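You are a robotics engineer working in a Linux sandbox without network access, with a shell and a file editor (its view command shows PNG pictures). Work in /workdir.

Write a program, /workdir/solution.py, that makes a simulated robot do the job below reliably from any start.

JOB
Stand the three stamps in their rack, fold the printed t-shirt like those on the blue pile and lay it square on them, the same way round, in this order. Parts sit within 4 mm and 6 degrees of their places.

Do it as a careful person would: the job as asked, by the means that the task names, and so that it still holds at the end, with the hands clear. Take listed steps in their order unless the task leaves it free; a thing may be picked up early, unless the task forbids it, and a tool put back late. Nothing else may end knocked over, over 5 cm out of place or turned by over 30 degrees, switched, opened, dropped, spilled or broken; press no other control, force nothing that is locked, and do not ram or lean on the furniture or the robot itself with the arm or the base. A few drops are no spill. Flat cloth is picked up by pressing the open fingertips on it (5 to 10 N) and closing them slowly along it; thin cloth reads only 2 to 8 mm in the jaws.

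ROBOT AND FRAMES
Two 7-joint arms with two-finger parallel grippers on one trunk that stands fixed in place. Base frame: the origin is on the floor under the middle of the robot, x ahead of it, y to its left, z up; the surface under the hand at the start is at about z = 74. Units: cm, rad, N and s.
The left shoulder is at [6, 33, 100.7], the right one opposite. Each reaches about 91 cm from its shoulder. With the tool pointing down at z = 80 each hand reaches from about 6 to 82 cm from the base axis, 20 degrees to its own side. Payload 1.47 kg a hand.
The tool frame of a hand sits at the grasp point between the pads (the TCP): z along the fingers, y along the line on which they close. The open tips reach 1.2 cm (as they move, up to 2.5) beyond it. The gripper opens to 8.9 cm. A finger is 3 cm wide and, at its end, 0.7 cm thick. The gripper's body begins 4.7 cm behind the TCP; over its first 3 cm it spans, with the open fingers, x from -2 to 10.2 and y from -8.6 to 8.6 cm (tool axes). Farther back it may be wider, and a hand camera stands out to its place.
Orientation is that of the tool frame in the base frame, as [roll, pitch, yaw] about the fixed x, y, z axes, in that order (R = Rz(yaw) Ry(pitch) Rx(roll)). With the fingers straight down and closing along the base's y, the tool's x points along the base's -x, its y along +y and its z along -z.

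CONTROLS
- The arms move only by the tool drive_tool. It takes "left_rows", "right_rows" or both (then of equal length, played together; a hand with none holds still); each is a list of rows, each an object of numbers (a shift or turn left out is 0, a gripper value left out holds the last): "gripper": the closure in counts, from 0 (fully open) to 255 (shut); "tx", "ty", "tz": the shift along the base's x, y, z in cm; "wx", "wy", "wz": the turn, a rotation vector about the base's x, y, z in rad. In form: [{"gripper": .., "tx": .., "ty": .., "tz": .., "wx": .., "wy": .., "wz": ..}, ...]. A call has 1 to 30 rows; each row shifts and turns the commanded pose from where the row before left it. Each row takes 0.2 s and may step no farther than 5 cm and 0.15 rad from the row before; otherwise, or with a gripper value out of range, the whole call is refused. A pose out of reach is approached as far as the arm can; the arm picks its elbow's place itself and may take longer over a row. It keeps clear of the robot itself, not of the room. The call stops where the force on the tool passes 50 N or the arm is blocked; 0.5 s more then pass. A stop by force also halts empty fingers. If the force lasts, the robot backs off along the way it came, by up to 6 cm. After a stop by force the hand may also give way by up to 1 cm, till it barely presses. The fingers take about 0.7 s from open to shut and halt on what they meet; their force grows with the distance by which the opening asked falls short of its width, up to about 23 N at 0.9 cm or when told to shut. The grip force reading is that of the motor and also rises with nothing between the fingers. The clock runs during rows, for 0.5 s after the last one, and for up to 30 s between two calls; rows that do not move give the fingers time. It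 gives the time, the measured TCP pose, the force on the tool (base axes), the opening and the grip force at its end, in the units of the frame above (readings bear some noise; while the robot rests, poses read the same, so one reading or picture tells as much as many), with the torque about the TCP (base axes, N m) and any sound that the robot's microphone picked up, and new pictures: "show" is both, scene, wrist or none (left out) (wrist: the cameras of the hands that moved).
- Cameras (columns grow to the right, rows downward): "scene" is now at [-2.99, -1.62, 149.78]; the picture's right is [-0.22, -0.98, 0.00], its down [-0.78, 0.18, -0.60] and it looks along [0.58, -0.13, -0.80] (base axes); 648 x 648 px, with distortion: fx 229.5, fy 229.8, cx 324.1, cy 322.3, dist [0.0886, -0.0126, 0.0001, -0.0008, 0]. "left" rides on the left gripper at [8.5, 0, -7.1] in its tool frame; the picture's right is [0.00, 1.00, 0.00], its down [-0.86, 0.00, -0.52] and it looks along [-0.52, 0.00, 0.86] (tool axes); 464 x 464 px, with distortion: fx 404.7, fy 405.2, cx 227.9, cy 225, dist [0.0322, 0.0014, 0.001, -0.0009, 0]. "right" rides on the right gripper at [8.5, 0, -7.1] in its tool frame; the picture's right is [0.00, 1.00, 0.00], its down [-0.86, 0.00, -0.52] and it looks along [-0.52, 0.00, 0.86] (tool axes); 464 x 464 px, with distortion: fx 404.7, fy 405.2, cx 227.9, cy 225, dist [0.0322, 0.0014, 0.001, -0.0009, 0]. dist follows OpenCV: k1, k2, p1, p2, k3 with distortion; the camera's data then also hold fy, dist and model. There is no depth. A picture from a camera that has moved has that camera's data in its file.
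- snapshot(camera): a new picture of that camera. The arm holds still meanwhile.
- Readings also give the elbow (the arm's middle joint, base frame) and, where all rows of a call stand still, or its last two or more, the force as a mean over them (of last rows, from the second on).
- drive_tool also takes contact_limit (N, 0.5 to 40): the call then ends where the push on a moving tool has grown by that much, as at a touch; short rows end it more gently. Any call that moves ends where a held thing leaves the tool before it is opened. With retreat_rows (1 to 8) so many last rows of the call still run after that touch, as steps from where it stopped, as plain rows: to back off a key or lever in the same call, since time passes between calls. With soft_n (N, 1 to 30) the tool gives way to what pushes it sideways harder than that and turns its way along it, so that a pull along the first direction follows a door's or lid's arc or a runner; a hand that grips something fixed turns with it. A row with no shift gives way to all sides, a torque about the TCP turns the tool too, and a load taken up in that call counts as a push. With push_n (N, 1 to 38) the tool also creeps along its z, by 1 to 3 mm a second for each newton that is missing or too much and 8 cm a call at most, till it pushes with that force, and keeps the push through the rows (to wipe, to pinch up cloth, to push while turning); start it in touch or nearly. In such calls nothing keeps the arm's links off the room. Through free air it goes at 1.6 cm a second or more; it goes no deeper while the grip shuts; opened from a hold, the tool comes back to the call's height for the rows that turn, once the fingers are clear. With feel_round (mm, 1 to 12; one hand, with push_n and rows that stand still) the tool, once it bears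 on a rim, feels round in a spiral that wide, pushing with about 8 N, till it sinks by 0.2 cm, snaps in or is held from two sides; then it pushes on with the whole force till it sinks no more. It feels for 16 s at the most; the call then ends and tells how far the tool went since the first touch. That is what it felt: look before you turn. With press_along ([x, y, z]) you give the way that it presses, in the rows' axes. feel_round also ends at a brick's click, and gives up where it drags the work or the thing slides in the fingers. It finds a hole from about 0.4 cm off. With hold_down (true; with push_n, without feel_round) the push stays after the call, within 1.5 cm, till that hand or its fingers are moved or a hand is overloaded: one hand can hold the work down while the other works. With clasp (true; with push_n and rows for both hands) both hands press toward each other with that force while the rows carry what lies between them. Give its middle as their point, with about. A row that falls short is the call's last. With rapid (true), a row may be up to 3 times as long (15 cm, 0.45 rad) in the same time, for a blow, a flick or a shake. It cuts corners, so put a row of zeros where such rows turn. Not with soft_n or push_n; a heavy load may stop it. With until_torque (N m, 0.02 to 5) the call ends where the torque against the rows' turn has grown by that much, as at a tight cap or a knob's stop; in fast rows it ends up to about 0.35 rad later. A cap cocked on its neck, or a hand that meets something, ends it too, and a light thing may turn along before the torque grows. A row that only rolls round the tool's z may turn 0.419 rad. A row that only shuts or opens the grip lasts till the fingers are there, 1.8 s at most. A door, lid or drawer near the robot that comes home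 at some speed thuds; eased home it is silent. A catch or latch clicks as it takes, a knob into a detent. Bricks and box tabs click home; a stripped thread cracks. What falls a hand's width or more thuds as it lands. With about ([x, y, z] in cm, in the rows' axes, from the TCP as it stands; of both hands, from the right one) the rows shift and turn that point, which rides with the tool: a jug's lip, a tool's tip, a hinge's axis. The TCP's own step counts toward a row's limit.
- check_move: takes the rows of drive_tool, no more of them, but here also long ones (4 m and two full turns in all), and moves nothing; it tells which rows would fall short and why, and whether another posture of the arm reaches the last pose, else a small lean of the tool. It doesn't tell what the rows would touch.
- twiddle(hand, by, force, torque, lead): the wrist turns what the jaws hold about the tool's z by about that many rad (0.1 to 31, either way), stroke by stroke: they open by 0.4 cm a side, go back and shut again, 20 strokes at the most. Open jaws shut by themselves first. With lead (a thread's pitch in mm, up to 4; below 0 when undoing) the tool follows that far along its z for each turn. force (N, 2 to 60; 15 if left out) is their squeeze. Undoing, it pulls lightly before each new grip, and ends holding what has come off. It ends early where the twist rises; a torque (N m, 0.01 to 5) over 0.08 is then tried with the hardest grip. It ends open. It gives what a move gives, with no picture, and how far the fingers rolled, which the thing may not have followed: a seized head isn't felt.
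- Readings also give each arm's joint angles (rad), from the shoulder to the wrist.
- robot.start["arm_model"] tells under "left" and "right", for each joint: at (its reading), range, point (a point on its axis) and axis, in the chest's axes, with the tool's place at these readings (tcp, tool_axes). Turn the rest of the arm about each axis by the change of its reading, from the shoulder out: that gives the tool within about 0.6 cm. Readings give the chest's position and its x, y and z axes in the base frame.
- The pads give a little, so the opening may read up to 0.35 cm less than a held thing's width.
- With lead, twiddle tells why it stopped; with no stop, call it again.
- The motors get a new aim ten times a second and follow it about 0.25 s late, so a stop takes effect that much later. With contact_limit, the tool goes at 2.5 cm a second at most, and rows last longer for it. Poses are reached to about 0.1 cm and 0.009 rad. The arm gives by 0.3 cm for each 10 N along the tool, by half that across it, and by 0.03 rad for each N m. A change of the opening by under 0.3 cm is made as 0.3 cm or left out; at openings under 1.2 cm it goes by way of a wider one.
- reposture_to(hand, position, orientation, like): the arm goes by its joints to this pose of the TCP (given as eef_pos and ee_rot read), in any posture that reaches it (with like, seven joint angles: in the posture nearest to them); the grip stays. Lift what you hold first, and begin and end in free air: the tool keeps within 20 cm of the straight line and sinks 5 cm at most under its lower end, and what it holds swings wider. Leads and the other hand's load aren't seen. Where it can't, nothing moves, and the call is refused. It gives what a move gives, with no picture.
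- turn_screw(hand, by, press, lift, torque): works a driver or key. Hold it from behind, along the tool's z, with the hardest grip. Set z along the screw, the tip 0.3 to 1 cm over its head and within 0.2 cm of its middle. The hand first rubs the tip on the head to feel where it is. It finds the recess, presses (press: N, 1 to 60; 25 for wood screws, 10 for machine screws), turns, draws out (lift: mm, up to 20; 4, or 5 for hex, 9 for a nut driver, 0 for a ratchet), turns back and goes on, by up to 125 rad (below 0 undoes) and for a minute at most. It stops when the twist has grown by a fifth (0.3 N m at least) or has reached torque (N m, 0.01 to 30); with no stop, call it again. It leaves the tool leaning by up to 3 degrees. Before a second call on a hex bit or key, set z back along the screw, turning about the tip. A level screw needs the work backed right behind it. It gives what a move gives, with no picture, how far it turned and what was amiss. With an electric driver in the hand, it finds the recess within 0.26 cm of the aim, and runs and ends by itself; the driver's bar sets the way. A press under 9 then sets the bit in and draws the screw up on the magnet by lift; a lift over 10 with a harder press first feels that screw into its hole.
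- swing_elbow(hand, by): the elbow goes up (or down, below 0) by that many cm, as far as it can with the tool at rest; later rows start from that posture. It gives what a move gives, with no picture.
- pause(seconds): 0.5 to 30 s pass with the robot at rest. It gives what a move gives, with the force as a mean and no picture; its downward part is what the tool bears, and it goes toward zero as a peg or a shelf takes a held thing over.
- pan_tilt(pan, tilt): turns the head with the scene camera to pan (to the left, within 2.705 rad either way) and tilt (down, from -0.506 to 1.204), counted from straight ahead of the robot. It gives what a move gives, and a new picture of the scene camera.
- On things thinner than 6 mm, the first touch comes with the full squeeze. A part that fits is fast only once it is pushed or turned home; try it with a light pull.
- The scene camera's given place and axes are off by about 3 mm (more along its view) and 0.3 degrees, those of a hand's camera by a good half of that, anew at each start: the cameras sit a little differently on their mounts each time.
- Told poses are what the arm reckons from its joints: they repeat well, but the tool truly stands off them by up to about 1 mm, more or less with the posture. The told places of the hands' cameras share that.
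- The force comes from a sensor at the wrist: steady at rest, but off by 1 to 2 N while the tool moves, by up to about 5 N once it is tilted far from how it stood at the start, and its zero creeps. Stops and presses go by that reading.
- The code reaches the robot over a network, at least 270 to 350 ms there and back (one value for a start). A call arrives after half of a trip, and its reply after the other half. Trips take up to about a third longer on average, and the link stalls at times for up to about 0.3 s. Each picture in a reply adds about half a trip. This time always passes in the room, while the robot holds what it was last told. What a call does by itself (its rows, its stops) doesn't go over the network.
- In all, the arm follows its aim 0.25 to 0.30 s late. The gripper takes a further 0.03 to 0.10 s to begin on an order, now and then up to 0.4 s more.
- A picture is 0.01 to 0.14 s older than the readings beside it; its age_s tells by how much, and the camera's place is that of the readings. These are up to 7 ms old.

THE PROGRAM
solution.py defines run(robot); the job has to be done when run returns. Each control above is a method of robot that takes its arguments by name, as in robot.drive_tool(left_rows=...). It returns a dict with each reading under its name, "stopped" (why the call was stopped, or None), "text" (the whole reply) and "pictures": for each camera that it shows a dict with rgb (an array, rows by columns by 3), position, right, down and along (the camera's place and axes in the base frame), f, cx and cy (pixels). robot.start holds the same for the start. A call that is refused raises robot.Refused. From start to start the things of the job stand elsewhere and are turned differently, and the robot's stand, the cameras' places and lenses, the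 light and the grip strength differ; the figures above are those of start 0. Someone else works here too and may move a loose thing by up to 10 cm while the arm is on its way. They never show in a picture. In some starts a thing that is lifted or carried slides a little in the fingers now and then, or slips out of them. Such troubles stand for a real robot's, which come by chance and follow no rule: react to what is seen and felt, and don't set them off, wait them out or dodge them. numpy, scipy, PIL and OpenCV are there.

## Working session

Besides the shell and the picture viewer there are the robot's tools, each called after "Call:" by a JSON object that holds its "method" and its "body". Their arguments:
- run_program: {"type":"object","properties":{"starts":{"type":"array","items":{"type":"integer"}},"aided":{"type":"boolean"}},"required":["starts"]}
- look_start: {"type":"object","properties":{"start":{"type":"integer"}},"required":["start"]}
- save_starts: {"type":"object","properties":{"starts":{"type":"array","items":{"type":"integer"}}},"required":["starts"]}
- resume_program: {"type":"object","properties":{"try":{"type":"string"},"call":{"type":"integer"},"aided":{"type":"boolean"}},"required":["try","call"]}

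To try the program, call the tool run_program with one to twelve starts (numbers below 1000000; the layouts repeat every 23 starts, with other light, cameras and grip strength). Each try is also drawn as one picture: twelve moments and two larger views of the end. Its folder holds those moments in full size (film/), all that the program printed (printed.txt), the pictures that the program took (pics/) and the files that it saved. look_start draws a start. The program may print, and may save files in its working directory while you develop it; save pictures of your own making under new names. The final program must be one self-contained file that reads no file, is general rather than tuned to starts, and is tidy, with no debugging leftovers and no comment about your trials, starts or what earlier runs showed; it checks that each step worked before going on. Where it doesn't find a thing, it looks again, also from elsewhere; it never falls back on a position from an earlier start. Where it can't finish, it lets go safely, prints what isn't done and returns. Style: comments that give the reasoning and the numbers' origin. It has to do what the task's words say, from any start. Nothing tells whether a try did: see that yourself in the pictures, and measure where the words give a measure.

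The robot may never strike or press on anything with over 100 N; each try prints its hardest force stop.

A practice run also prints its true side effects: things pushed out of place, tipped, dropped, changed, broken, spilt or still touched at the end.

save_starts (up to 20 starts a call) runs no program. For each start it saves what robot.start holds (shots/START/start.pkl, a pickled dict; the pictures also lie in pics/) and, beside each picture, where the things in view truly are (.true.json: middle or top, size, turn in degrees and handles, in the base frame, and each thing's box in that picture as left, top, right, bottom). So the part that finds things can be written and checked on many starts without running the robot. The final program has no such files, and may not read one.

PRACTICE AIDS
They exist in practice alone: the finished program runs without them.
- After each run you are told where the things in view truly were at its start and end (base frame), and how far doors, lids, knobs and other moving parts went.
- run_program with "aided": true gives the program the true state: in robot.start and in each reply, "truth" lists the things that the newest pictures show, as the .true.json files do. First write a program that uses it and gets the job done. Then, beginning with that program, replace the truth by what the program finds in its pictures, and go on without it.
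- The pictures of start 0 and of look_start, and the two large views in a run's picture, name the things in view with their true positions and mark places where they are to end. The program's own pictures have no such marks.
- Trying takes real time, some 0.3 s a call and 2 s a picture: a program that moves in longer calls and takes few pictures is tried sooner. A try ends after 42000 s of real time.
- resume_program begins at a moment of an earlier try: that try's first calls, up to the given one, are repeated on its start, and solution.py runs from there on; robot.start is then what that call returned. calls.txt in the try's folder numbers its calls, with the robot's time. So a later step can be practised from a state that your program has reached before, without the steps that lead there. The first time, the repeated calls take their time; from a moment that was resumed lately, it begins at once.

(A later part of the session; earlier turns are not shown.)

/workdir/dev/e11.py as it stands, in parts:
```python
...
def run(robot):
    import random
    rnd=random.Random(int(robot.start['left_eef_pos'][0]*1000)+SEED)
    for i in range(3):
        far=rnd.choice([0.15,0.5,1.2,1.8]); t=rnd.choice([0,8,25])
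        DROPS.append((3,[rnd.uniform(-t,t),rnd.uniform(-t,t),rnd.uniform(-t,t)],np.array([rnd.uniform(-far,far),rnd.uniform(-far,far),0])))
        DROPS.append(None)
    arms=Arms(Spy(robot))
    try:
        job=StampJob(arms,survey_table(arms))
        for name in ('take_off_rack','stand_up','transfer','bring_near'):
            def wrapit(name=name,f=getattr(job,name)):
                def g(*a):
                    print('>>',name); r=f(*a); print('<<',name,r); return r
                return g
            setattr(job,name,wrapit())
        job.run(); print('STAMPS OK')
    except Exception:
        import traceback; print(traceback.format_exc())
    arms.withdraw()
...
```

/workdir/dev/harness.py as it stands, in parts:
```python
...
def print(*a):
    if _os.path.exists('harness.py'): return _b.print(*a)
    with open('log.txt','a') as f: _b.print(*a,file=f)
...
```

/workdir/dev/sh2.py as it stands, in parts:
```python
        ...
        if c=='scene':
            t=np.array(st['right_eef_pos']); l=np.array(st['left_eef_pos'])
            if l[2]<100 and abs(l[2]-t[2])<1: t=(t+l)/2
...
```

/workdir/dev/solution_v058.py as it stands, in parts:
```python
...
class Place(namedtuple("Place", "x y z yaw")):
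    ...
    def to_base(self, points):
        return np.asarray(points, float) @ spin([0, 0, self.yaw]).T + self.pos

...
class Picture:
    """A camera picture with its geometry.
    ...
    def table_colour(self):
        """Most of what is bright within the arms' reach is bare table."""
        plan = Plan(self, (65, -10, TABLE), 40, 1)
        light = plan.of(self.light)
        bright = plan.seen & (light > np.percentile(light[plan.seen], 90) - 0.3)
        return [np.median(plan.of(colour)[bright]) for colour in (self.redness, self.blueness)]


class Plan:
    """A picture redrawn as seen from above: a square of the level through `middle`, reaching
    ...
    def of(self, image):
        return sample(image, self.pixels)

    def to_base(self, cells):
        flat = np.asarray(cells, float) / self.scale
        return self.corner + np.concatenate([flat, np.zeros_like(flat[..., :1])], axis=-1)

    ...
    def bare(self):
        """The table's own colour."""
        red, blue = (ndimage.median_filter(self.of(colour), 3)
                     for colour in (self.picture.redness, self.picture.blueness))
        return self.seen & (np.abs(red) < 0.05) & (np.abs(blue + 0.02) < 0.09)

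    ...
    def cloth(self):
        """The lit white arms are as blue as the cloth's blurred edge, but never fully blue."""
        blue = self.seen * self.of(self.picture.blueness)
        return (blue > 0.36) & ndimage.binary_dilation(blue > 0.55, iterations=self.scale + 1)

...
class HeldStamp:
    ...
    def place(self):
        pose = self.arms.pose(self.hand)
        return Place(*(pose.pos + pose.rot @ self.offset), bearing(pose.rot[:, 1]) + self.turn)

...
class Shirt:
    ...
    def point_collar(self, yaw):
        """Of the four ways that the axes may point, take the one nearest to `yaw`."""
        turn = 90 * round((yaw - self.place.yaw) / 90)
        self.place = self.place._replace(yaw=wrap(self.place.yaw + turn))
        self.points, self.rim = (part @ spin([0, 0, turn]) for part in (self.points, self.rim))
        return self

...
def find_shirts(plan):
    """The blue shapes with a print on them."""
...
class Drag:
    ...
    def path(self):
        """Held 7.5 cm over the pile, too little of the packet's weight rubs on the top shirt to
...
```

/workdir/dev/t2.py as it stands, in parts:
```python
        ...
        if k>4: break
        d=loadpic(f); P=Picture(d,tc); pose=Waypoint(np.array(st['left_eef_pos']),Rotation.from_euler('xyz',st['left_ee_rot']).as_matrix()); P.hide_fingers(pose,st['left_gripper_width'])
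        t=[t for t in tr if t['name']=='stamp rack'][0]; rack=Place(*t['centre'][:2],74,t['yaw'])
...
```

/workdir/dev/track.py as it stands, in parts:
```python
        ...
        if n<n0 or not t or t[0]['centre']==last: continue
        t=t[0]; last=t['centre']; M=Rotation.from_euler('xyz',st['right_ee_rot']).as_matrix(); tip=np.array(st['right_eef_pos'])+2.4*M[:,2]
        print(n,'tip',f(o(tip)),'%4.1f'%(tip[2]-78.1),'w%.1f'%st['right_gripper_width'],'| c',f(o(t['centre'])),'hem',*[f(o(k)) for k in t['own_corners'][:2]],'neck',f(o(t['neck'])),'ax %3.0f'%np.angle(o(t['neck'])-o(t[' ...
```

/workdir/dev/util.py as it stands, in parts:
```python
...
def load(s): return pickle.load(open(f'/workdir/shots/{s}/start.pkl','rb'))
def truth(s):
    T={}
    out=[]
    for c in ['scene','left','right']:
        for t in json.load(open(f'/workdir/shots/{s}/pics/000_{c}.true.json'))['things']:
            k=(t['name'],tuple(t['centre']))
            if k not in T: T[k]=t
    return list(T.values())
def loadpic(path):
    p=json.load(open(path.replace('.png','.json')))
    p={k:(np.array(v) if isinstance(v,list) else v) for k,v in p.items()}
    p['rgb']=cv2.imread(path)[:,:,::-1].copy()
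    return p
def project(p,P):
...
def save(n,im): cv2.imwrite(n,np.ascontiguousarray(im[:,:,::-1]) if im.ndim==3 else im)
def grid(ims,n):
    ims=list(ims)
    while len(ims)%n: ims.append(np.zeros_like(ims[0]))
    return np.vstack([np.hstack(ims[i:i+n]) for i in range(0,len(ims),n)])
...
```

View /workdir/dev/a.png

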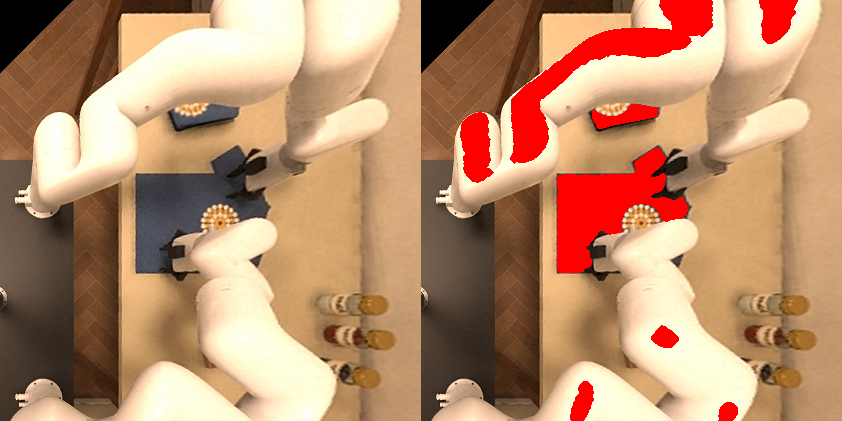

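View /workdir/dev/b.png

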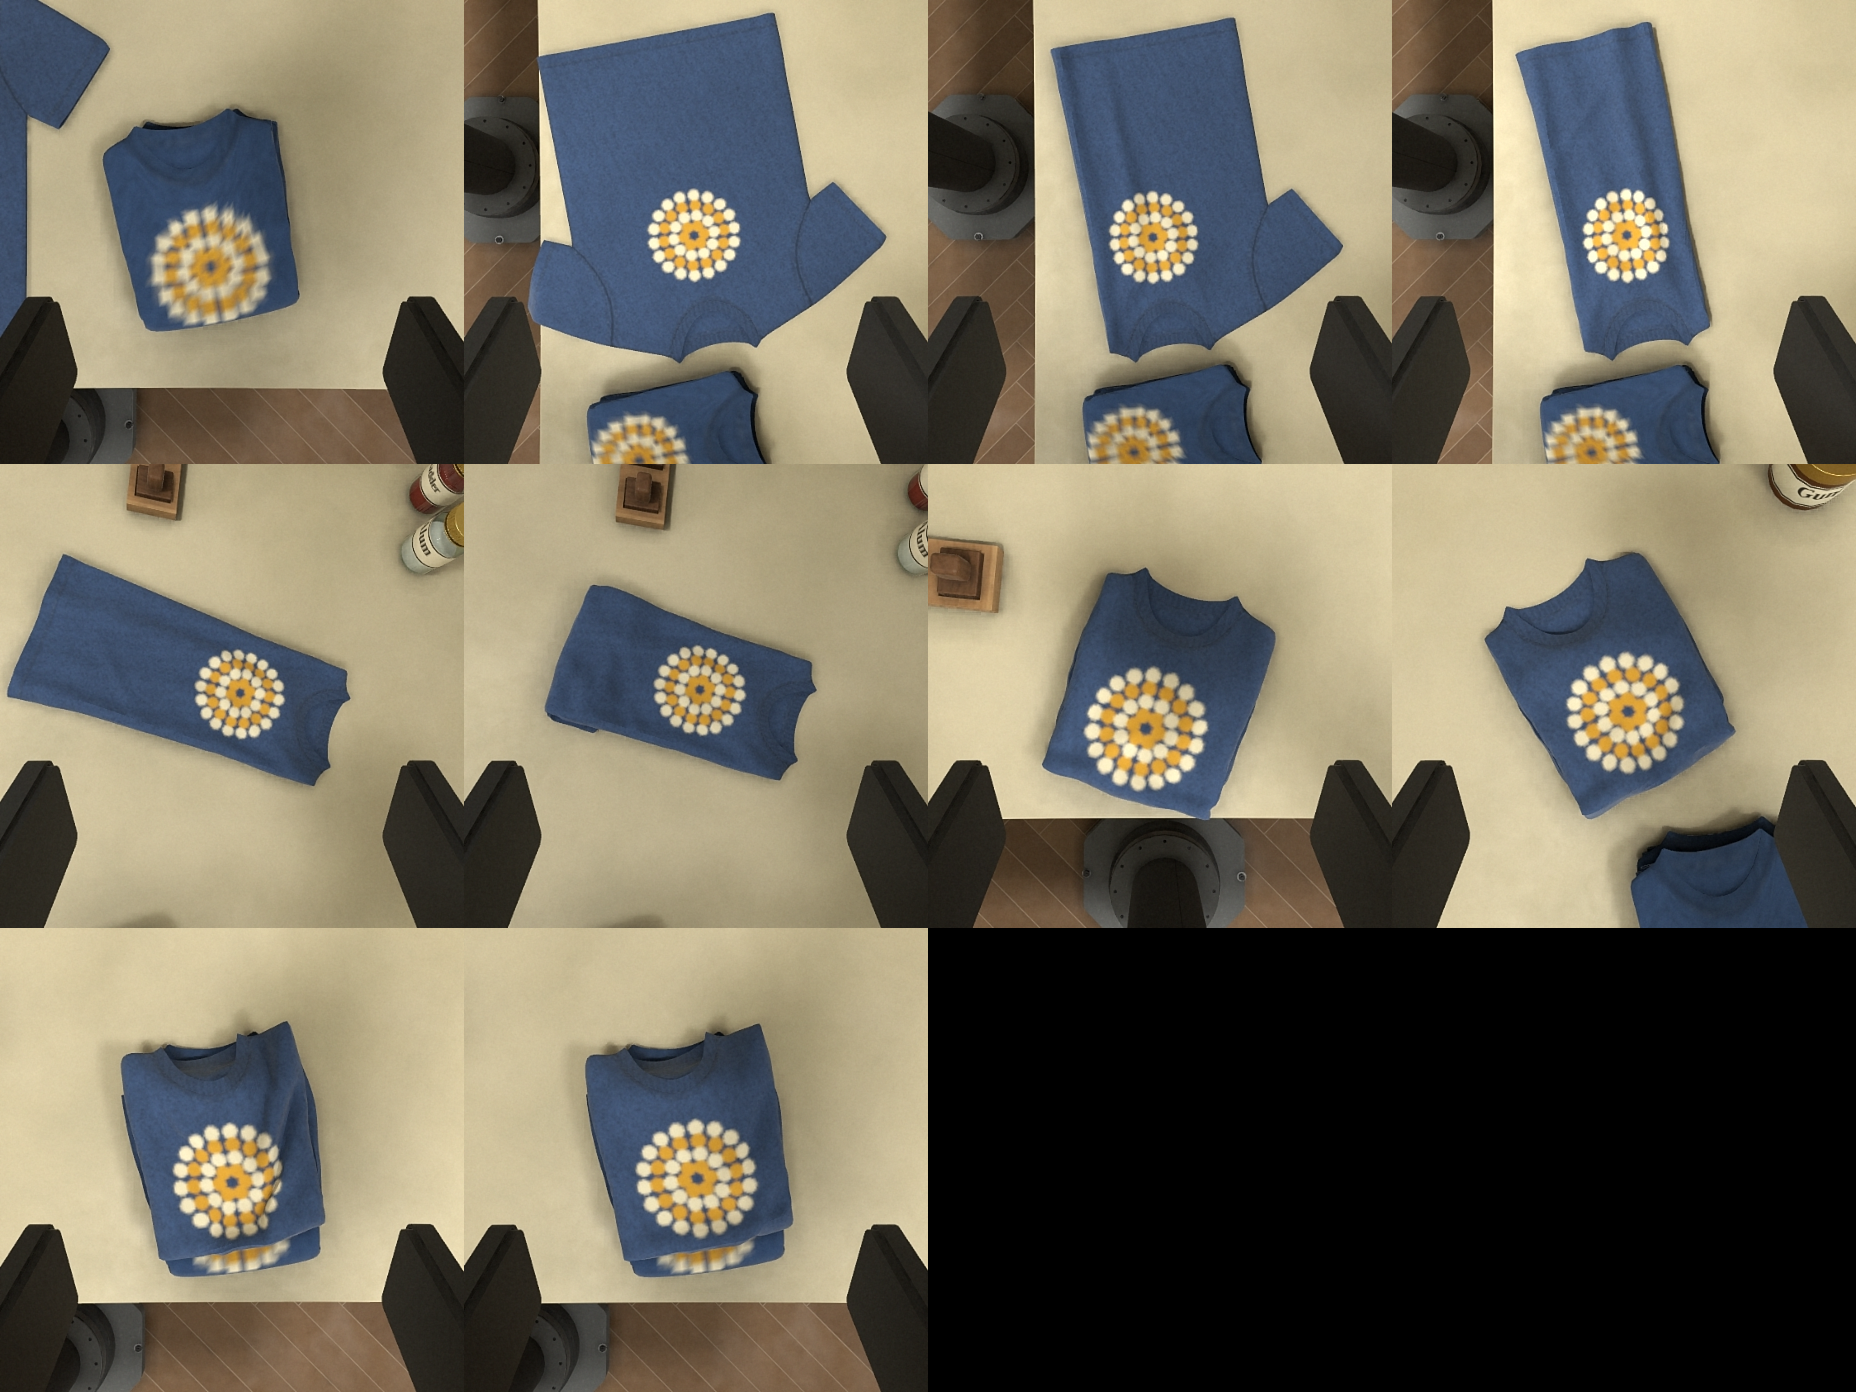

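```bash
cd /workdir/dev; cat > d155.py <<'EOF'
from util import *
import solution_v058 as S
print([(t['name'],t['centre']) for t in truth(17) if 'folded' in t['name']])
D='../runs/058_start155'
tc=S.Picture(loadpic(f'{D}/pics/000_right.png')).table_colour()
def shirt(f,z):
    p=loadpic(f); P=S.Picture(p,tc); P.clear[280:,:75]=0; P.clear[280:,-85:]=0
    aim=p['position']+(z-p['position'][2])/p['along'][2]*p['along']
    return P,p,min(S.find_shirts(S.Plan(P,aim,42,6)),key=lambda s:np.linalg.norm(s.place.pos-aim)).point_collar(0)
ims=[]
for n,z in (('069',S.PILE_TOP),('169',S.PILE_TOP),('176',76),('188',S.PILE_TOP),('188',S.PILE_TOP+1.5),('205',S.PILE_TOP+1.5)):
    P,p,sh=shirt(f'{D}/pics/{n}_right.png',z); print(n,np.round(sh.centre,1),np.round(sh.place,1),np.round(sh.box,1).tolist())
    if n=='069': pile=sh.centre
    c=sh.centre if n=='176' else pile
    g=np.arange(-17,17,.1); pts=c._replace(z=z).to_base(np.stack([*np.meshgrid(-g,-g,indexing='ij'),np.zeros((len(g),len(g)))],-1))
    uv=P.project(pts).astype(np.float32); im=cv2.remap(p['rgb'],uv[...,0],uv[...,1],cv2.INTER_CUBIC)
    cv2.rectangle(im,(170-94,170-114),(170+94,170+114),(255,0,0),1); ims.append(im)
save('a.png',grid(ims,3))
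fs=sorted(glob.glob(D+'/film/*')); print(fs)
EOF
python d155.py; sed -n 138,160p ../runs/058_start155/calls.txt; ls ../runs | grep -E "start(17|40|63|109|132)$"
```

```text
[]
069 [ 56.6 -46.7  78.1  10. ] [ 51.7 -47.6  78.1  10. ] [[-5.8, -9.1], [15.8, 9.1]]
169 [ 56.6 -46.8  78.1  11.2] [ 51.7 -47.5  78.1  11.2] [[-5.8, -9.2], [15.7, 8.9]]
176 [ 83.5 -34.2  76.   29.5] [ 80.1 -35.8  76.   29.5] [[-8.2, -9.8], [15.6, 9.3]]
188 [ 54.8 -47.2  78.1  11.2] [ 52.1 -47.2  78.1  11.2] [[-10.0, -10.6], [15.4, 9.6]]
188 [ 54.8 -47.2  79.6  10.8] [ 52.1 -47.3  79.6  10.8] [[-9.5, -10.1], [14.9, 9.3]]
205 [ 54.8 -47.1  79.6  10. ] [ 52.4 -47.7  79.6  10. ] [[-9.7, -9.6], [14.6, 9.9]]
['../runs/058_start155/film/00_0s.png', '../runs/058_start155/film/01_19s.png', '../runs/058_start155/film/02_51s.png', '../runs/058_start155/film/03_74s.png', '../runs/058_start155/film/04_114s.png', '../runs/058_start155/film/05_139s.png', '../runs/058_start155/film/06_189s.png', '../runs/058_start155/film/07_233s.png', '../runs/058_start155/film/08_322s.png', '../runs/058_start155/film/09_387s.png', '../runs/058_start155/film/10_469s.png', '../runs/058_start155/film/11_494s.png']
138 396.2 s snapshot
139 400.0 s reposture_to
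140 401.8 s drive_tool
141 409.0 s drive_tool
142 410.9 s drive_tool
143 412.8 s drive_tool
144 415.1 s reposture_to
145 415.5 s snapshot
146 418.0 s reposture_to
147 420.3 s drive_tool
148 422.2 s drive_tool
149 431.3 s drive_tool
150 438.2 s drive_tool
151 440.9 s drive_tool
152 443.8 s drive_tool
153 445.7 s drive_tool
154 447.1 s drive_tool
155 451.1 s reposture_to
156 451.6 s snapshot
157 453.5 s reposture_to
158 455.0 s drive_tool
159 456.9 s drive_tool
160 461.9 s drive_tool
008_start17
012_start17
014_start17
016_start17
018_start17
020_start40
022_start63
023_start109
041_start132
054_start17
```

View /workdir/dev/a.png

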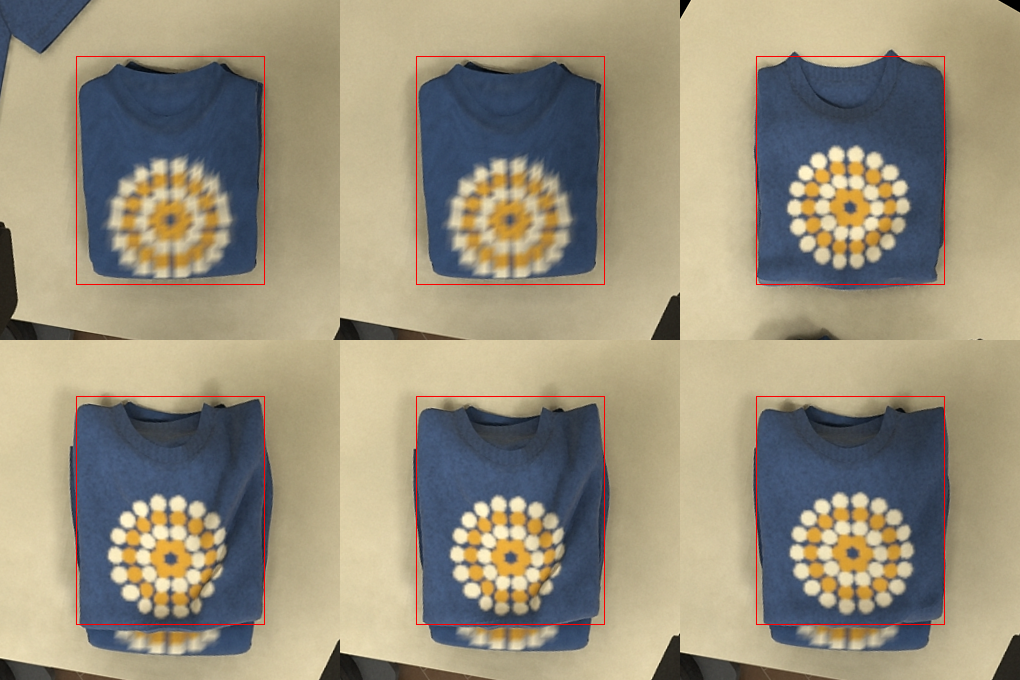

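```bash
cd /workdir; ls shots | wc -l; ls shots | sort -n | tr '\n' ' '; df -h . | tail -1; nproc; cat dev/mock.py | head -80
```

```text
23
0 1 2 3 4 5 6 7 8 9 10 11 12 13 14 15 16 17 18 19 20 21 22 /dev/vda        252G  6.5G   75G   8% /
2
# kinematic mock: replays saved pictures to catch plain coding errors in the shirt part
from util import *
import sys,copy
exec(''.join(open(f).read() for f in ('p1_base.py','p2_stamps.py','p3_see.py','p4_fold.py','p5_run.py','harness.py','e8.py')))
class Fake:
    class Refused(Exception): pass
    truth=None
    def __init__(s,n): s.start=load(n); s.st={k:v for k,v in s.start.items() if k!='pictures'}; s.worst=0
    def rep(s): return dict(s.st,pictures={},text='',stopped=None)
    def chk(s,h):
        w=Waypoint(np.array(s.st[h+'_eef_pos']),Rotation.from_euler('xyz',s.st[h+'_ee_rot']).as_matrix())
        if (stretch(h,w)>63.4 or abs(wrist_roll(h,w))>163) and np.linalg.norm(w.pos-s.worst)>9: s.worst=w.pos; print('   !!',h,w.pos.round(1),round(stretch(h,w),1),round(wrist_roll(h,w)))
    def drive_tool(s,**k):
        for h in HANDS:
            for r in k.get(h+'_rows',[]):
                s.st[h+'_eef_pos']=np.add(s.st[h+'_eef_pos'],[r['tx'],r['ty'],r['tz']])
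                s.st[h+'_ee_rot']=(Rotation.from_rotvec([r['wx'],r['wy'],r['wz']])*Rotation.from_euler('xyz',s.st[h+'_ee_rot'])).as_euler('xyz')
                if 'gripper' in r: s.st[h+'_gripper_width']=max(.35,8.9*(1-r['gripper']/255))
                s.chk(h)
        if k.get('push_n')==4 and 'left_rows' in k:
            W={h:np.array(s.st[h+'_eef_pos'])-24.7*Rotation.from_euler('xyz',s.st[h+'_ee_rot']).as_matrix()[:,2] for h in HANDS}; r=flat(SHOULDER['right']); z=(flat(W['left'])-r)/(flat(W['right'])-r)*abs(flat(W['right'])-r)
            print('rows',len(k['left_rows']),'aside %.0f back %.0f'%(z.imag,abs(flat(W['right'])-r)-z.real))
        return s.rep()
    def check_move(s,**k): return {'text':''}
    def reposture_to(s,hand,position,orientation,like): s.st[hand+'_eef_pos']=position; s.st[hand+'_ee_rot']=orientation; s.chk(hand); return s.rep()
    def snapshot(s,camera): return {'pictures':{camera:s.start['pictures'][camera]}}
half=[(-27.7,16.6),(0,16.6),(-.5,20),(6.9,25.2),(12.5,17),(16.3,7),(15.3,0)]
poly=np.array(half+[(x,-y) for x,y in half[::-1]],np.float32)
g=np.array(list(product(np.arange(-30,20,1/6),np.arange(-27,27,1/6),[0])))
FLAT=Shirt.__new__(Shirt); FLAT.points=g[[cv2.pointPolygonTest(poly,(float(a),float(b)),False)>0 for a,b,_ in g]]
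def shape(stage):
    s=copy.copy(FLAT); p=s.points
    if stage>=1: p=p[p[:,1]>-9.0]
    if stage>=2: p=p[p[:,1]<9.0]
    if stage>=3: p=p[p[:,0]>-19.6]
    if stage>=4: p=p[p[:,0]>-7.3]
    s.points=p; s.rim=p[np.array([len(x) for x in cKDTree(p).query_ball_point(p,0.18)])<5]; return s
SH=[shape(k) for k in range(5)]
dev_after=lambda j:None
for n in map(int,sys.argv[1:]):
    print('start',n); f=Fake(n); set_variant(f.start); V['slip']=0; arms=Arms(f); T=truth(n); sc=arms.picture('scene'); f.start=load(n); tb=find_table(sc)
    t=[t for t in T if t['name']=='stamp rack'][0]; c=[t for t in T if t['name'].startswith('printed')][0]['centre']
    j=ShirtJob(arms,tb,Place(*t['centre'][:2],74,t['yaw']))
    j.pile=[s for s in find_shirts(Plan(sc,(60,-40,77.5),70,2)) if s.place.y<c[1]-25][0].point_collar(0).centre
    stage=[0]; j.clutter=np.array([complex(tb.front+66,y) for y in range(int(tb.right+20),int(tb.right+27))])
    def measure(place,*a,**k):
        fr=sys._getframe(1); caller=fr.f_code.co_name
        stage[0]={'fold_side':stage[0]+1,'tuck_hem':3,'fold_in_half':4}.get(caller,stage[0])
        s=copy.copy(SH[stage[0]]); s.place=place.at(-1.8*(caller=='tuck_hem'),0,place.z); return s
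    j.measure=measure; j.check_unmoved=lambda:None; j.shirt=measure(Place(c[0]+4.6,c[1],74.4,0)); j.find_both=lambda:None; j.measure_pile=lambda p:None
    try: j.run()
    except Trouble as e: print('TROUBLE',e)
```

Call:
{"method": "save_starts", "body": {"starts": [1000,1001,1002,1003,1004,1005,1006,1007,1008,1009,1010,1011,1012,1013,1014,1015,1016,1017,1018,1019]}}

```text
shots/1000: start.pkl, pics/000_scene.true.json, pics/000_right.true.json, pics/000_left.true.json
shots/1001: start.pkl, pics/000_scene.true.json, pics/000_right.true.json, pics/000_left.true.json
shots/1002: start.pkl, pics/000_scene.true.json, pics/000_right.true.json, pics/000_left.true.json
shots/1003: start.pkl, pics/000_scene.true.json, pics/000_right.true.json, pics/000_left.true.json
shots/1004: start.pkl, pics/000_scene.true.json, pics/000_right.true.json, pics/000_left.true.json
shots/1005: start.pkl, pics/000_scene.true.json, pics/000_right.true.json, pics/000_left.true.json
shots/1006: start.pkl, pics/000_scene.true.json, pics/000_right.true.json, pics/000_left.true.json
shots/1007: start.pkl, pics/000_scene.true.json, pics/000_right.true.json, pics/000_left.true.json
shots/1008: start.pkl, pics/000_scene.true.json, pics/000_right.true.json, pics/000_left.true.json
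shots/1009: start.pkl, pics/000_scene.true.json, pics/000_right.true.json, pics/000_left.true.json
shots/1010: start.pkl, pics/000_scene.true.json, pics/000_right.true.json, pics/000_left.true.json
shots/1011: start.pkl, pics/000_scene.true.json, pics/000_right.true.json, pics/000_left.true.json
shots/1012: start.pkl, pics/000_scene.true.json, pics/000_right.true.json, pics/000_left.true.json
shots/1013: start.pkl, pics/000_scene.true.json, pics/000_right.true.json, pics/000_left.true.json
shots/1014: start.pkl, pics/000_scene.true.json, pics/000_right.true.json, pics/000_left.true.json
shots/1015: start.pkl, pics/000_scene.true.json, pics/000_right.true.json, pics/000_left.true.json
shots/1016: start.pkl, pics/000_scene.true.json, pics/000_right.true.json, pics/000_left.true.json
shots/1017: start.pkl, pics/000_scene.true.json, pics/000_right.true.json, pics/000_left.true.json
shots/1018: start.pkl, pics/000_scene.true.json, pics/000_right.true.json, pics/000_left.true.json
shots/1019: start.pkl, pics/000_scene.true.json, pics/000_right.true.json, pics/000_left.true.json
```

Call:
{"method": "save_starts", "body": {"starts": [1020,1021,1022,1023,1024,1025,1026,1027,1028,1029,1030,1031,1032,1033,1034,1035,1036,1037,1038,1039]}}

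```text
shots/1020: start.pkl, pics/000_scene.true.json, pics/000_right.true.json, pics/000_left.true.json
shots/1021: start.pkl, pics/000_scene.true.json, pics/000_right.true.json, pics/000_left.true.json
shots/1022: start.pkl, pics/000_scene.true.json, pics/000_right.true.json, pics/000_left.true.json
shots/1023: start.pkl, pics/000_scene.true.json, pics/000_right.true.json, pics/000_left.true.json
shots/1024: start.pkl, pics/000_scene.true.json, pics/000_right.true.json, pics/000_left.true.json
shots/1025: start.pkl, pics/000_scene.true.json, pics/000_right.true.json, pics/000_left.true.json
shots/1026: start.pkl, pics/000_scene.true.json, pics/000_right.true.json, pics/000_left.true.json
shots/1027: start.pkl, pics/000_scene.true.json, pics/000_right.true.json, pics/000_left.true.json
shots/1028: start.pkl, pics/000_scene.true.json, pics/000_right.true.json, pics/000_left.true.json
shots/1029: start.pkl, pics/000_scene.true.json, pics/000_right.true.json, pics/000_left.true.json
shots/1030: start.pkl, pics/000_scene.true.json, pics/000_right.true.json, pics/000_left.true.json
shots/1031: start.pkl, pics/000_scene.true.json, pics/000_right.true.json, pics/000_left.true.json
shots/1032: start.pkl, pics/000_scene.true.json, pics/000_right.true.json, pics/000_left.true.json
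shots/1033: start.pkl, pics/000_scene.true.json, pics/000_right.true.json, pics/000_left.true.json
shots/1034: start.pkl, pics/000_scene.true.json, pics/000_right.true.json, pics/000_left.true.json
shots/1035: start.pkl, pics/000_scene.true.json, pics/000_right.true.json, pics/000_left.true.json
shots/1036: start.pkl, pics/000_scene.true.json, pics/000_right.true.json, pics/000_left.true.json
shots/1037: start.pkl, pics/000_scene.true.json, pics/000_right.true.json, pics/000_left.true.json
shots/1038: start.pkl, pics/000_scene.true.json, pics/000_right.true.json, pics/000_left.true.json
shots/1039: start.pkl, pics/000_scene.true.json, pics/000_right.true.json, pics/000_left.true.json
```

Call:
{"method": "save_starts", "body": {"starts": [1040,1041,1042,1043,1044,1045,1046,1047,1048,1049,1050,1051,1052,1053,1054,1055,1056,1057,1058,1059]}}

```text
shots/1040: start.pkl, pics/000_scene.true.json, pics/000_right.true.json, pics/000_left.true.json
shots/1041: start.pkl, pics/000_scene.true.json, pics/000_right.true.json, pics/000_left.true.json
shots/1042: start.pkl, pics/000_scene.true.json, pics/000_right.true.json, pics/000_left.true.json
shots/1043: start.pkl, pics/000_scene.true.json, pics/000_right.true.json, pics/000_left.true.json
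shots/1044: start.pkl, pics/000_scene.true.json, pics/000_right.true.json, pics/000_left.true.json
shots/1045: start.pkl, pics/000_scene.true.json, pics/000_right.true.json, pics/000_left.true.json
shots/1046: start.pkl, pics/000_scene.true.json, pics/000_right.true.json, pics/000_left.true.json
shots/1047: start.pkl, pics/000_scene.true.json, pics/000_right.true.json, pics/000_left.true.json
shots/1048: start.pkl, pics/000_scene.true.json, pics/000_right.true.json, pics/000_left.true.json
shots/1049: start.pkl, pics/000_scene.true.json, pics/000_right.true.json, pics/000_left.true.json
shots/1050: start.pkl, pics/000_scene.true.json, pics/000_right.true.json, pics/000_left.true.json
shots/1051: start.pkl, pics/000_scene.true.json, pics/000_right.true.json, pics/000_left.true.json
shots/1052: start.pkl, pics/000_scene.true.json, pics/000_right.true.json, pics/000_left.true.json
shots/1053: start.pkl, pics/000_scene.true.json, pics/000_right.true.json, pics/000_left.true.json
shots/1054: start.pkl, pics/000_scene.true.json, pics/000_right.true.json, pics/000_left.true.json
shots/1055: start.pkl, pics/000_scene.true.json, pics/000_right.true.json, pics/000_left.true.json
shots/1056: start.pkl, pics/000_scene.true.json, pics/000_right.true.json, pics/000_left.true.json
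shots/1057: start.pkl, pics/000_scene.true.json, pics/000_right.true.json, pics/000_left.true.json
shots/1058: start.pkl, pics/000_scene.true.json, pics/000_right.true.json, pics/000_left.true.json
shots/1059: start.pkl, pics/000_scene.true.json, pics/000_right.true.json, pics/000_left.true.json
```

Call:
{"method": "save_starts", "body": {"starts": [1060,1061,1062,1063,1064,1065,1066,1067,1068,1069,1070,1071,1072,1073,1074,1075,1076,1077,1078,1079]}}

```text
shots/1060: start.pkl, pics/000_scene.true.json, pics/000_right.true.json, pics/000_left.true.json
shots/1061: start.pkl, pics/000_scene.true.json, pics/000_right.true.json, pics/000_left.true.json
shots/1062: start.pkl, pics/000_scene.true.json, pics/000_right.true.json, pics/000_left.true.json
shots/1063: start.pkl, pics/000_scene.true.json, pics/000_right.true.json, pics/000_left.true.json
shots/1064: start.pkl, pics/000_scene.true.json, pics/000_right.true.json, pics/000_left.true.json
shots/1065: start.pkl, pics/000_scene.true.json, pics/000_right.true.json, pics/000_left.true.json
shots/1066: start.pkl, pics/000_scene.true.json, pics/000_right.true.json, pics/000_left.true.json
shots/1067: start.pkl, pics/000_scene.true.json, pics/000_right.true.json, pics/000_left.true.json
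shots/1068: start.pkl, pics/000_scene.true.json, pics/000_right.true.json, pics/000_left.true.json
shots/1069: start.pkl, pics/000_scene.true.json, pics/000_right.true.json, pics/000_left.true.json
shots/1070: start.pkl, pics/000_scene.true.json, pics/000_right.true.json, pics/000_left.true.json
shots/1071: start.pkl, pics/000_scene.true.json, pics/000_right.true.json, pics/000_left.true.json
shots/1072: start.pkl, pics/000_scene.true.json, pics/000_right.true.json, pics/000_left.true.json
shots/1073: start.pkl, pics/000_scene.true.json, pics/000_right.true.json, pics/000_left.true.json
shots/1074: start.pkl, pics/000_scene.true.json, pics/000_right.true.json, pics/000_left.true.json
shots/1075: start.pkl, pics/000_scene.true.json, pics/000_right.true.json, pics/000_left.true.json
shots/1076: start.pkl, pics/000_scene.true.json, pics/000_right.true.json, pics/000_left.true.json
shots/1077: start.pkl, pics/000_scene.true.json, pics/000_right.true.json, pics/000_left.true.json
shots/1078: start.pkl, pics/000_scene.true.json, pics/000_right.true.json, pics/000_left.true.json
shots/1079: start.pkl, pics/000_scene.true.json, pics/000_right.true.json, pics/000_left.true.json
```

Call:
{"method": "save_starts", "body": {"starts": [1080,1081,1082,1083,1084,1085,1086,1087,1088,1089,1090,1091,1092,1093,1094,1095,1096,1097,1098,1099]}}

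```text
shots/1080: start.pkl, pics/000_scene.true.json, pics/000_right.true.json, pics/000_left.true.json
shots/1081: start.pkl, pics/000_scene.true.json, pics/000_right.true.json, pics/000_left.true.json
shots/1082: start.pkl, pics/000_scene.true.json, pics/000_right.true.json, pics/000_left.true.json
shots/1083: start.pkl, pics/000_scene.true.json, pics/000_right.true.json, pics/000_left.true.json
shots/1084: start.pkl, pics/000_scene.true.json, pics/000_right.true.json, pics/000_left.true.json
shots/1085: start.pkl, pics/000_scene.true.json, pics/000_right.true.json, pics/000_left.true.json
shots/1086: start.pkl, pics/000_scene.true.json, pics/000_right.true.json, pics/000_left.true.json
shots/1087: start.pkl, pics/000_scene.true.json, pics/000_right.true.json, pics/000_left.true.json
shots/1088: start.pkl, pics/000_scene.true.json, pics/000_right.true.json, pics/000_left.true.json
shots/1089: start.pkl, pics/000_scene.true.json, pics/000_right.true.json, pics/000_left.true.json
shots/1090: start.pkl, pics/000_scene.true.json, pics/000_right.true.json, pics/000_left.true.json
shots/1091: start.pkl, pics/000_scene.true.json, pics/000_right.true.json, pics/000_left.true.json
shots/1092: start.pkl, pics/000_scene.true.json, pics/000_right.true.json, pics/000_left.true.json
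shots/1093: start.pkl, pics/000_scene.true.json, pics/000_right.true.json, pics/000_left.true.json
shots/1094: start.pkl, pics/000_scene.true.json, pics/000_right.true.json, pics/000_left.true.json
shots/1095: start.pkl, pics/000_scene.true.json, pics/000_right.true.json, pics/000_left.true.json
shots/1096: start.pkl, pics/000_scene.true.json, pics/000_right.true.json, pics/000_left.true.json
shots/1097: start.pkl, pics/000_scene.true.json, pics/000_right.true.json, pics/000_left.true.json
shots/1098: start.pkl, pics/000_scene.true.json, pics/000_right.true.json, pics/000_left.true.json
shots/1099: start.pkl, pics/000_scene.true.json, pics/000_right.true.json, pics/000_left.true.json
```

```bash
cd /workdir/dev; sed -n 268,304p p2_stamps.py; cat > cast.py <<'EOF'
from util import *
import solution_v058 as S, os
from scipy import ndimage
dirs={int(d.split('/')[-1]):d for d in glob.glob('../shots/*')}
for d in glob.glob('../runs/*_start*'):
    n=d.split('start')[1]
    if n.isdigit() and int(n) not in dirs and os.path.exists(d+'/pics/000_left.png') and os.path.exists(d+'/pics/000_scene.png') and os.path.exists(d+'/pics/000_right.png'): dirs[int(n)]=d
R={}
for n,d in sorted(dirs.items()):
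    for c in ('scene','left','right'):
        p=loadpic(f'{d}/pics/000_{c}.png'); t=S.Picture(p).table_colour(); P=S.Picture(p,t)
        plan=S.Plan(P,(65,-10,74),40,2); b=plan.bare(); L=np.exp(np.median(plan.of(P.light)[b]))-4
        m=ndimage.binary_erosion(plan.cloth()&(plan.of(P.light)<np.log(170)),iterations=3)
        cb,cl=(np.median(plan.of(P.blueness)[m]),np.exp(np.median(plan.of(P.light)[m]))-4) if m.sum()>20 else (np.nan,np.nan)
        g=p['rgb'].mean(2); noise=np.median(np.abs(plan.of(g-cv2.GaussianBlur(g,(0,0),1.5))[b]))
        R[n,c]=[t[0],t[1],L,cb,cl,noise,b.sum()/4,(plan.of(p['rgb'].max(2).astype(float))[b]>250).mean()]
pickle.dump((R,dirs),open('cast.pkl','wb'))
np.set_printoptions(precision=2,suppress=True,linewidth=150)
for c in ('scene','left','right'):
    K=[k for k in R if k[1]==c]; A=np.array([R[k] for k in K]); print(c,len(K))
    for i,name in enumerate('red blue tableL clothblue clothL noise barearea sat'.split()):
        o=[j for j in np.argsort(A[:,i]) if np.isfinite(A[j,i])]
        print('  ',name,np.nanpercentile(A[:,i],[0,3,50,97,100]),[K[j][0] for j in o[:3]],[K[j][0] for j in o[-3:]])
EOF
python cast.py
```

```text
        if across is not None:
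            yaw += wrap(across - yaw, 180)
        return self.arms.look_down(self.HAND, point, distance, yaw)

    def rack_guesses(self):
        if self.rack is not None:
            yield self.rack
        for picture in self.overviews():
            rack = spot_rack(picture, self.table, (60, 15), 50)
            if rack is not None:
                yield rack

    def inspect_rack(self):
        """Measure the rack from close above and check the stamps that were put in it. Gives the
        spot where one has dropped onto it, or None."""
        self.arms.open_wide(self.HAND)
        for guess in self.rack_guesses():
            picture = self.look_at(guess.pos, 30, across=guess.yaw)
            rack = spot_rack(picture, self.table, guess, 3.0)
            if rack is None:
                continue
            rack = rack._replace(yaw=guess.yaw + wrap(rack.yaw - guess.yaw, 180))
            stamps = [pockets_of(rack)[index] for index in self.filled]
            rack, fit = fit_edges(picture, rack, rack_marks(picture, rack, stamps), 0.7, 4)
            note('rack', rack, fit)  #DEV
            if fit > 0.4:
                self.rack = rack
                if self.tidy_view is None:
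                    self.filled = list(range(3))
                sure = [index for index, pocket in zip(self.filled, self.seated)
                        if holds_stamp(picture, pocket)]
                if self.tidy_view is None or len(sure) > self.tidy_view[2]:
                    self.tidy_view = picture, rack, len(sure)
                self.filled = sure
                return spot_change(self.tidy_view[:2], (picture, rack))
        raise Trouble("the rack was not found")
Traceback (most recent call last):
  File "/workdir/dev/cast.py", line 11, in <module>
    p=loadpic(f'{d}/pics/000_{c}.png'); t=S.Picture(p).table_colour(); P=S.Picture(p,t)
                                          ~~~~~~~~~~~~~~~~~~~~~~~~~^^
  File "/workdir/dev/solution_v058.py", line 373, in table_colour
    bright = plan.seen & (light > np.percentile(light[plan.seen], 90) - 0.3)
                                  ~~~~~~~~~~~~~^^^^^^^^^^^^^^^^^^^^^^
IndexError: index -1 is out of bounds for axis 0 with size 0
```

```bash
cd /workdir/dev; python - <<'EOF'
s=open('cast.py').read()
s=s.replace("p=loadpic(f'{d}/pics/000_{c}.png'); t=","p=loadpic(f'{d}/pics/000_{c}.png')\n        if S.Plan(S.Picture(p),(65,-10,74),40,1).seen.sum()<150: print('few',d,c,S.Plan(S.Picture(p),(65,-10,74),40,1).seen.sum(),p['position'])\n        if not S.Plan(S.Picture(p),(65,-10,74),40,1).seen.any(): continue\n        t=")
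open('cast.py','w').write(s)
EOF
python cast.py 2>&1 | grep -v Warn
```

```text
few ../shots/1005 left 65 [ 15.52  56.35 106.38]
few ../shots/1027 left 0 [ 17.34  67.96 107.72]
few ../shots/1032 left 26 [ 18.54  67.19 115.  ]
few ../shots/1038 left 22 [ 22.22  64.66 112.15]
scene 218
   red [-0.    0.03  0.1   0.17  0.25] [1015, 102, 153] [1061, 1089, 156]
   blue [-0.63 -0.47 -0.34 -0.21 -0.15] [156, 139, 20] [9, 102, 1015]
   tableL [107.43 124.99 150.85 175.81 197.82] [1086, 105, 107] [13, 42, 1070]
   clothblue [0.71 0.71 0.74 0.77 0.79] [65, 1023, 19] [1086, 153, 107]
   clothL [51.11 57.55 70.81 84.53 90.29] [1086, 105, 1085] [1032, 1093, 1070]
   noise [0.47 0.52 0.84 1.34 1.48] [8, 1029, 111] [1044, 1089, 1049]
   barearea [2376.   2568.28 3167.62 3765.75 4010.25] [12, 127, 1003] [1082, 153, 1]
   sat [0.   0.   0.   0.   0.09] [0, 1, 2] [120, 1089, 1070]
left 217
   red [-0.02  0.02  0.09  0.15  0.2 ] [1076, 1005, 131] [1010, 1039, 1023]
   blue [-0.55 -0.46 -0.34 -0.2  -0.09] [1023, 1010, 1039] [1076, 10, 1005]
   tableL [ 14.84 115.29 138.83 164.37 190.16] [1038, 1005, 1032] [103, 35, 1029]
   clothblue [0.69 0.7  0.73 0.75 0.77] [127, 1037, 26] [107, 116, 153]
   clothL [44.41 50.28 68.53 85.74 98.42] [146, 139, 56] [26, 143, 1029]
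   noise [0.28 0.3  0.6  1.09 1.2 ] [1065, 37, 1070] [1021, 130, 151]
   barearea [  15.25  499.95 1889.5  2527.24 3260.  ] [1038, 1032, 151] [18, 1026, 7]
   sat [0.   0.   0.   0.   0.03] [0, 1, 2] [1097, 1098, 1029]
right 218
   red [-0.03  0.03  0.09  0.15  0.27] [1021, 10, 141] [1045, 1004, 1054]
   blue [-0.63 -0.45 -0.33 -0.2  -0.13] [1054, 1004, 104] [14, 10, 1021]
   tableL [101.22 127.58 158.29 194.02 212.71] [1020, 5, 1074] [35, 1017, 1037]
   clothblue [0.7  0.72 0.75 0.79 0.8 ] [1069, 1054, 1037] [1020, 116, 153]
   clothL [ 41.84  60.4   73.63  91.99 114.39] [1020, 5, 1074] [1063, 1037, 35]
   noise [0.31 0.33 0.61 1.14 1.23] [125, 152, 3] [157, 134, 1001]
   barearea [ 799.25  959.76 1866.5  2695.99 2849.5 ] [1046, 1069, 1093] [114, 16, 146]
   sat [0.   0.   0.   0.01 0.31] [0, 1, 2] [1063, 35, 1037]
```

```bash
cd /workdir/dev; cat > sp.py <<'EOF'
from util import *
np.set_printoptions(precision=2,suppress=True,linewidth=170)
N=sorted(int(d.split('/')[-1]) for d in glob.glob('../shots/*')); A={n:load(n) for n in N}
for k in ('left_eef_pos','left_ee_rot','left_joint angles','left_elbow','right_eef_pos','right_ee_rot','right_joint angles','right_elbow','head pan, tilt'):
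    X=np.array([A[n][k] for n in N]); X=np.abs(X) if 'rot' in k else X
    print(k,X.min(0),np.median(X,0),X.max(0),[N[i] for i in X.argmin(0)][:3],[N[i] for i in X.argmax(0)][:3])
for n in (1005,1027,1032,1038): print(n,n%23,A[n]['left_eef_pos'],A[n]['left_ee_rot'],A[n]['left_joint angles'],A[n]['right_eef_pos'],'|',A[n%23]['left_eef_pos'],A[n%23]['right_eef_pos'])
print([(n,n%23,round(A[n]['left_eef_pos'][1])) for n in N if A[n]['left_eef_pos'][1]>40])
ims=[]
for c in ('scene','left','right'):
  for n in (1005,1027,1038,1054,1037,1070,1020):
    im=cv2.resize(A[n]['pictures'][c]['rgb'],(270,270)); cv2.putText(im,f'{n} {c}',(3,14),0,.5,(255,0,0),2); ims.append(im)
save('a.png',grid(ims,7))
EOF
python sp.py
```

```text
left_eef_pos [23.96  7.98 98.12] [ 43.14  24.48 104.45] [ 60.7   67.84 109.05] [1005, 7, 1050] [1093, 1027, 1055]
left_ee_rot [3.14 0.   3.14] [3.14 0.   3.14] [3.14 0.   3.14] [4, 1, 1014] [2, 3, 1]
left_joint angles [-1.63 -0.96 -1.76  1.59 -0.85  1.16 -2.78] [ 0.76 -0.43 -0.3   2.12 -0.14  1.37 -2.62] [2.14 0.79 1.93 2.52 0.51 1.76 2.88] [1, 1078, 1087] [11, 1089, 1089]
left_elbow [ -5.19  17.42 120.2 ] [  5.41  39.77 128.79] [ 21.6   55.09 130.41] [1005, 1014, 1035] [1093, 1078, 7]
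right_eef_pos [ 35.95 -32.27  98.2 ] [ 43.74 -12.07 104.03] [ 56.4   -2.31 109.08] [1007, 1093, 17] [1093, 5, 1023]
right_ee_rot [3.14 0.   3.13] [3.14 0.   3.14] [3.14 0.   3.14] [1000, 1, 1000] [1, 0, 3]
right_joint angles [-1.44 -0.73 -1.53  1.44 -0.72  1.14 -2.77] [ 0.8  -0.23 -0.2   2.01 -0.07  1.35 -2.46] [ 1.91  0.59  1.79  2.23  0.01  1.64 -2.36] [1042, 1023, 1093] [1093, 1042, 1042]
right_elbow [  2.68 -50.4  123.11] [  8.2  -35.3  129.69] [ 18.29 -27.98 130.5 ] [1007, 1023, 1093] [1009, 20, 1078]
head pan, tilt [-0.38  0.68] [-0.12  0.92] [0.12 1.07] [1088, 1054] [1098, 1039]
1005 16 [23.96, 56.22, 99.29] [-3.141, 0.0, 3.142] [-0.679, -0.649, -0.19, 2.525, -0.12, 1.258, 2.347] [45.76, -6.81, 103.63] | [40.04, 23.3, 106.98] [38.48, -7.3, 108.59]
1027 15 [25.79, 67.84, 100.59] [3.14, 0.0, -3.141] [-0.667, -0.272, -0.349, 2.192, -0.099, 1.206, 2.171] [45.99, -5.41, 98.38] | [45.48, 32.37, 101.61] [45.8, -6.75, 102.45]
1032 20 [27.02, 67.09, 107.88] [-3.142, 0.0, -3.141] [-1.588, -0.304, 0.482, 1.991, 0.141, 1.422, 1.995] [49.08, -2.82, 106.41] | [47.98, 42.46, 99.04] [50.87, -2.69, 107.9]
1038 3 [30.7, 64.55, 105.05] [3.142, 0.002, -3.142] [-0.571, -0.281, -0.293, 2.077, -0.082, 1.333, 2.307] [45.06, -10.59, 105.45] | [38.39, 25.73, 107.93] [45.15, -10.15, 98.44]
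[(1, 1, 44), (20, 20, 42), (1002, 13, 52), (1005, 16, 56), (1027, 15, 68), (1032, 20, 67), (1038, 3, 65), (1050, 15, 43), (1086, 5, 40), (1096, 15, 44), (1098, 17, 42)]
```

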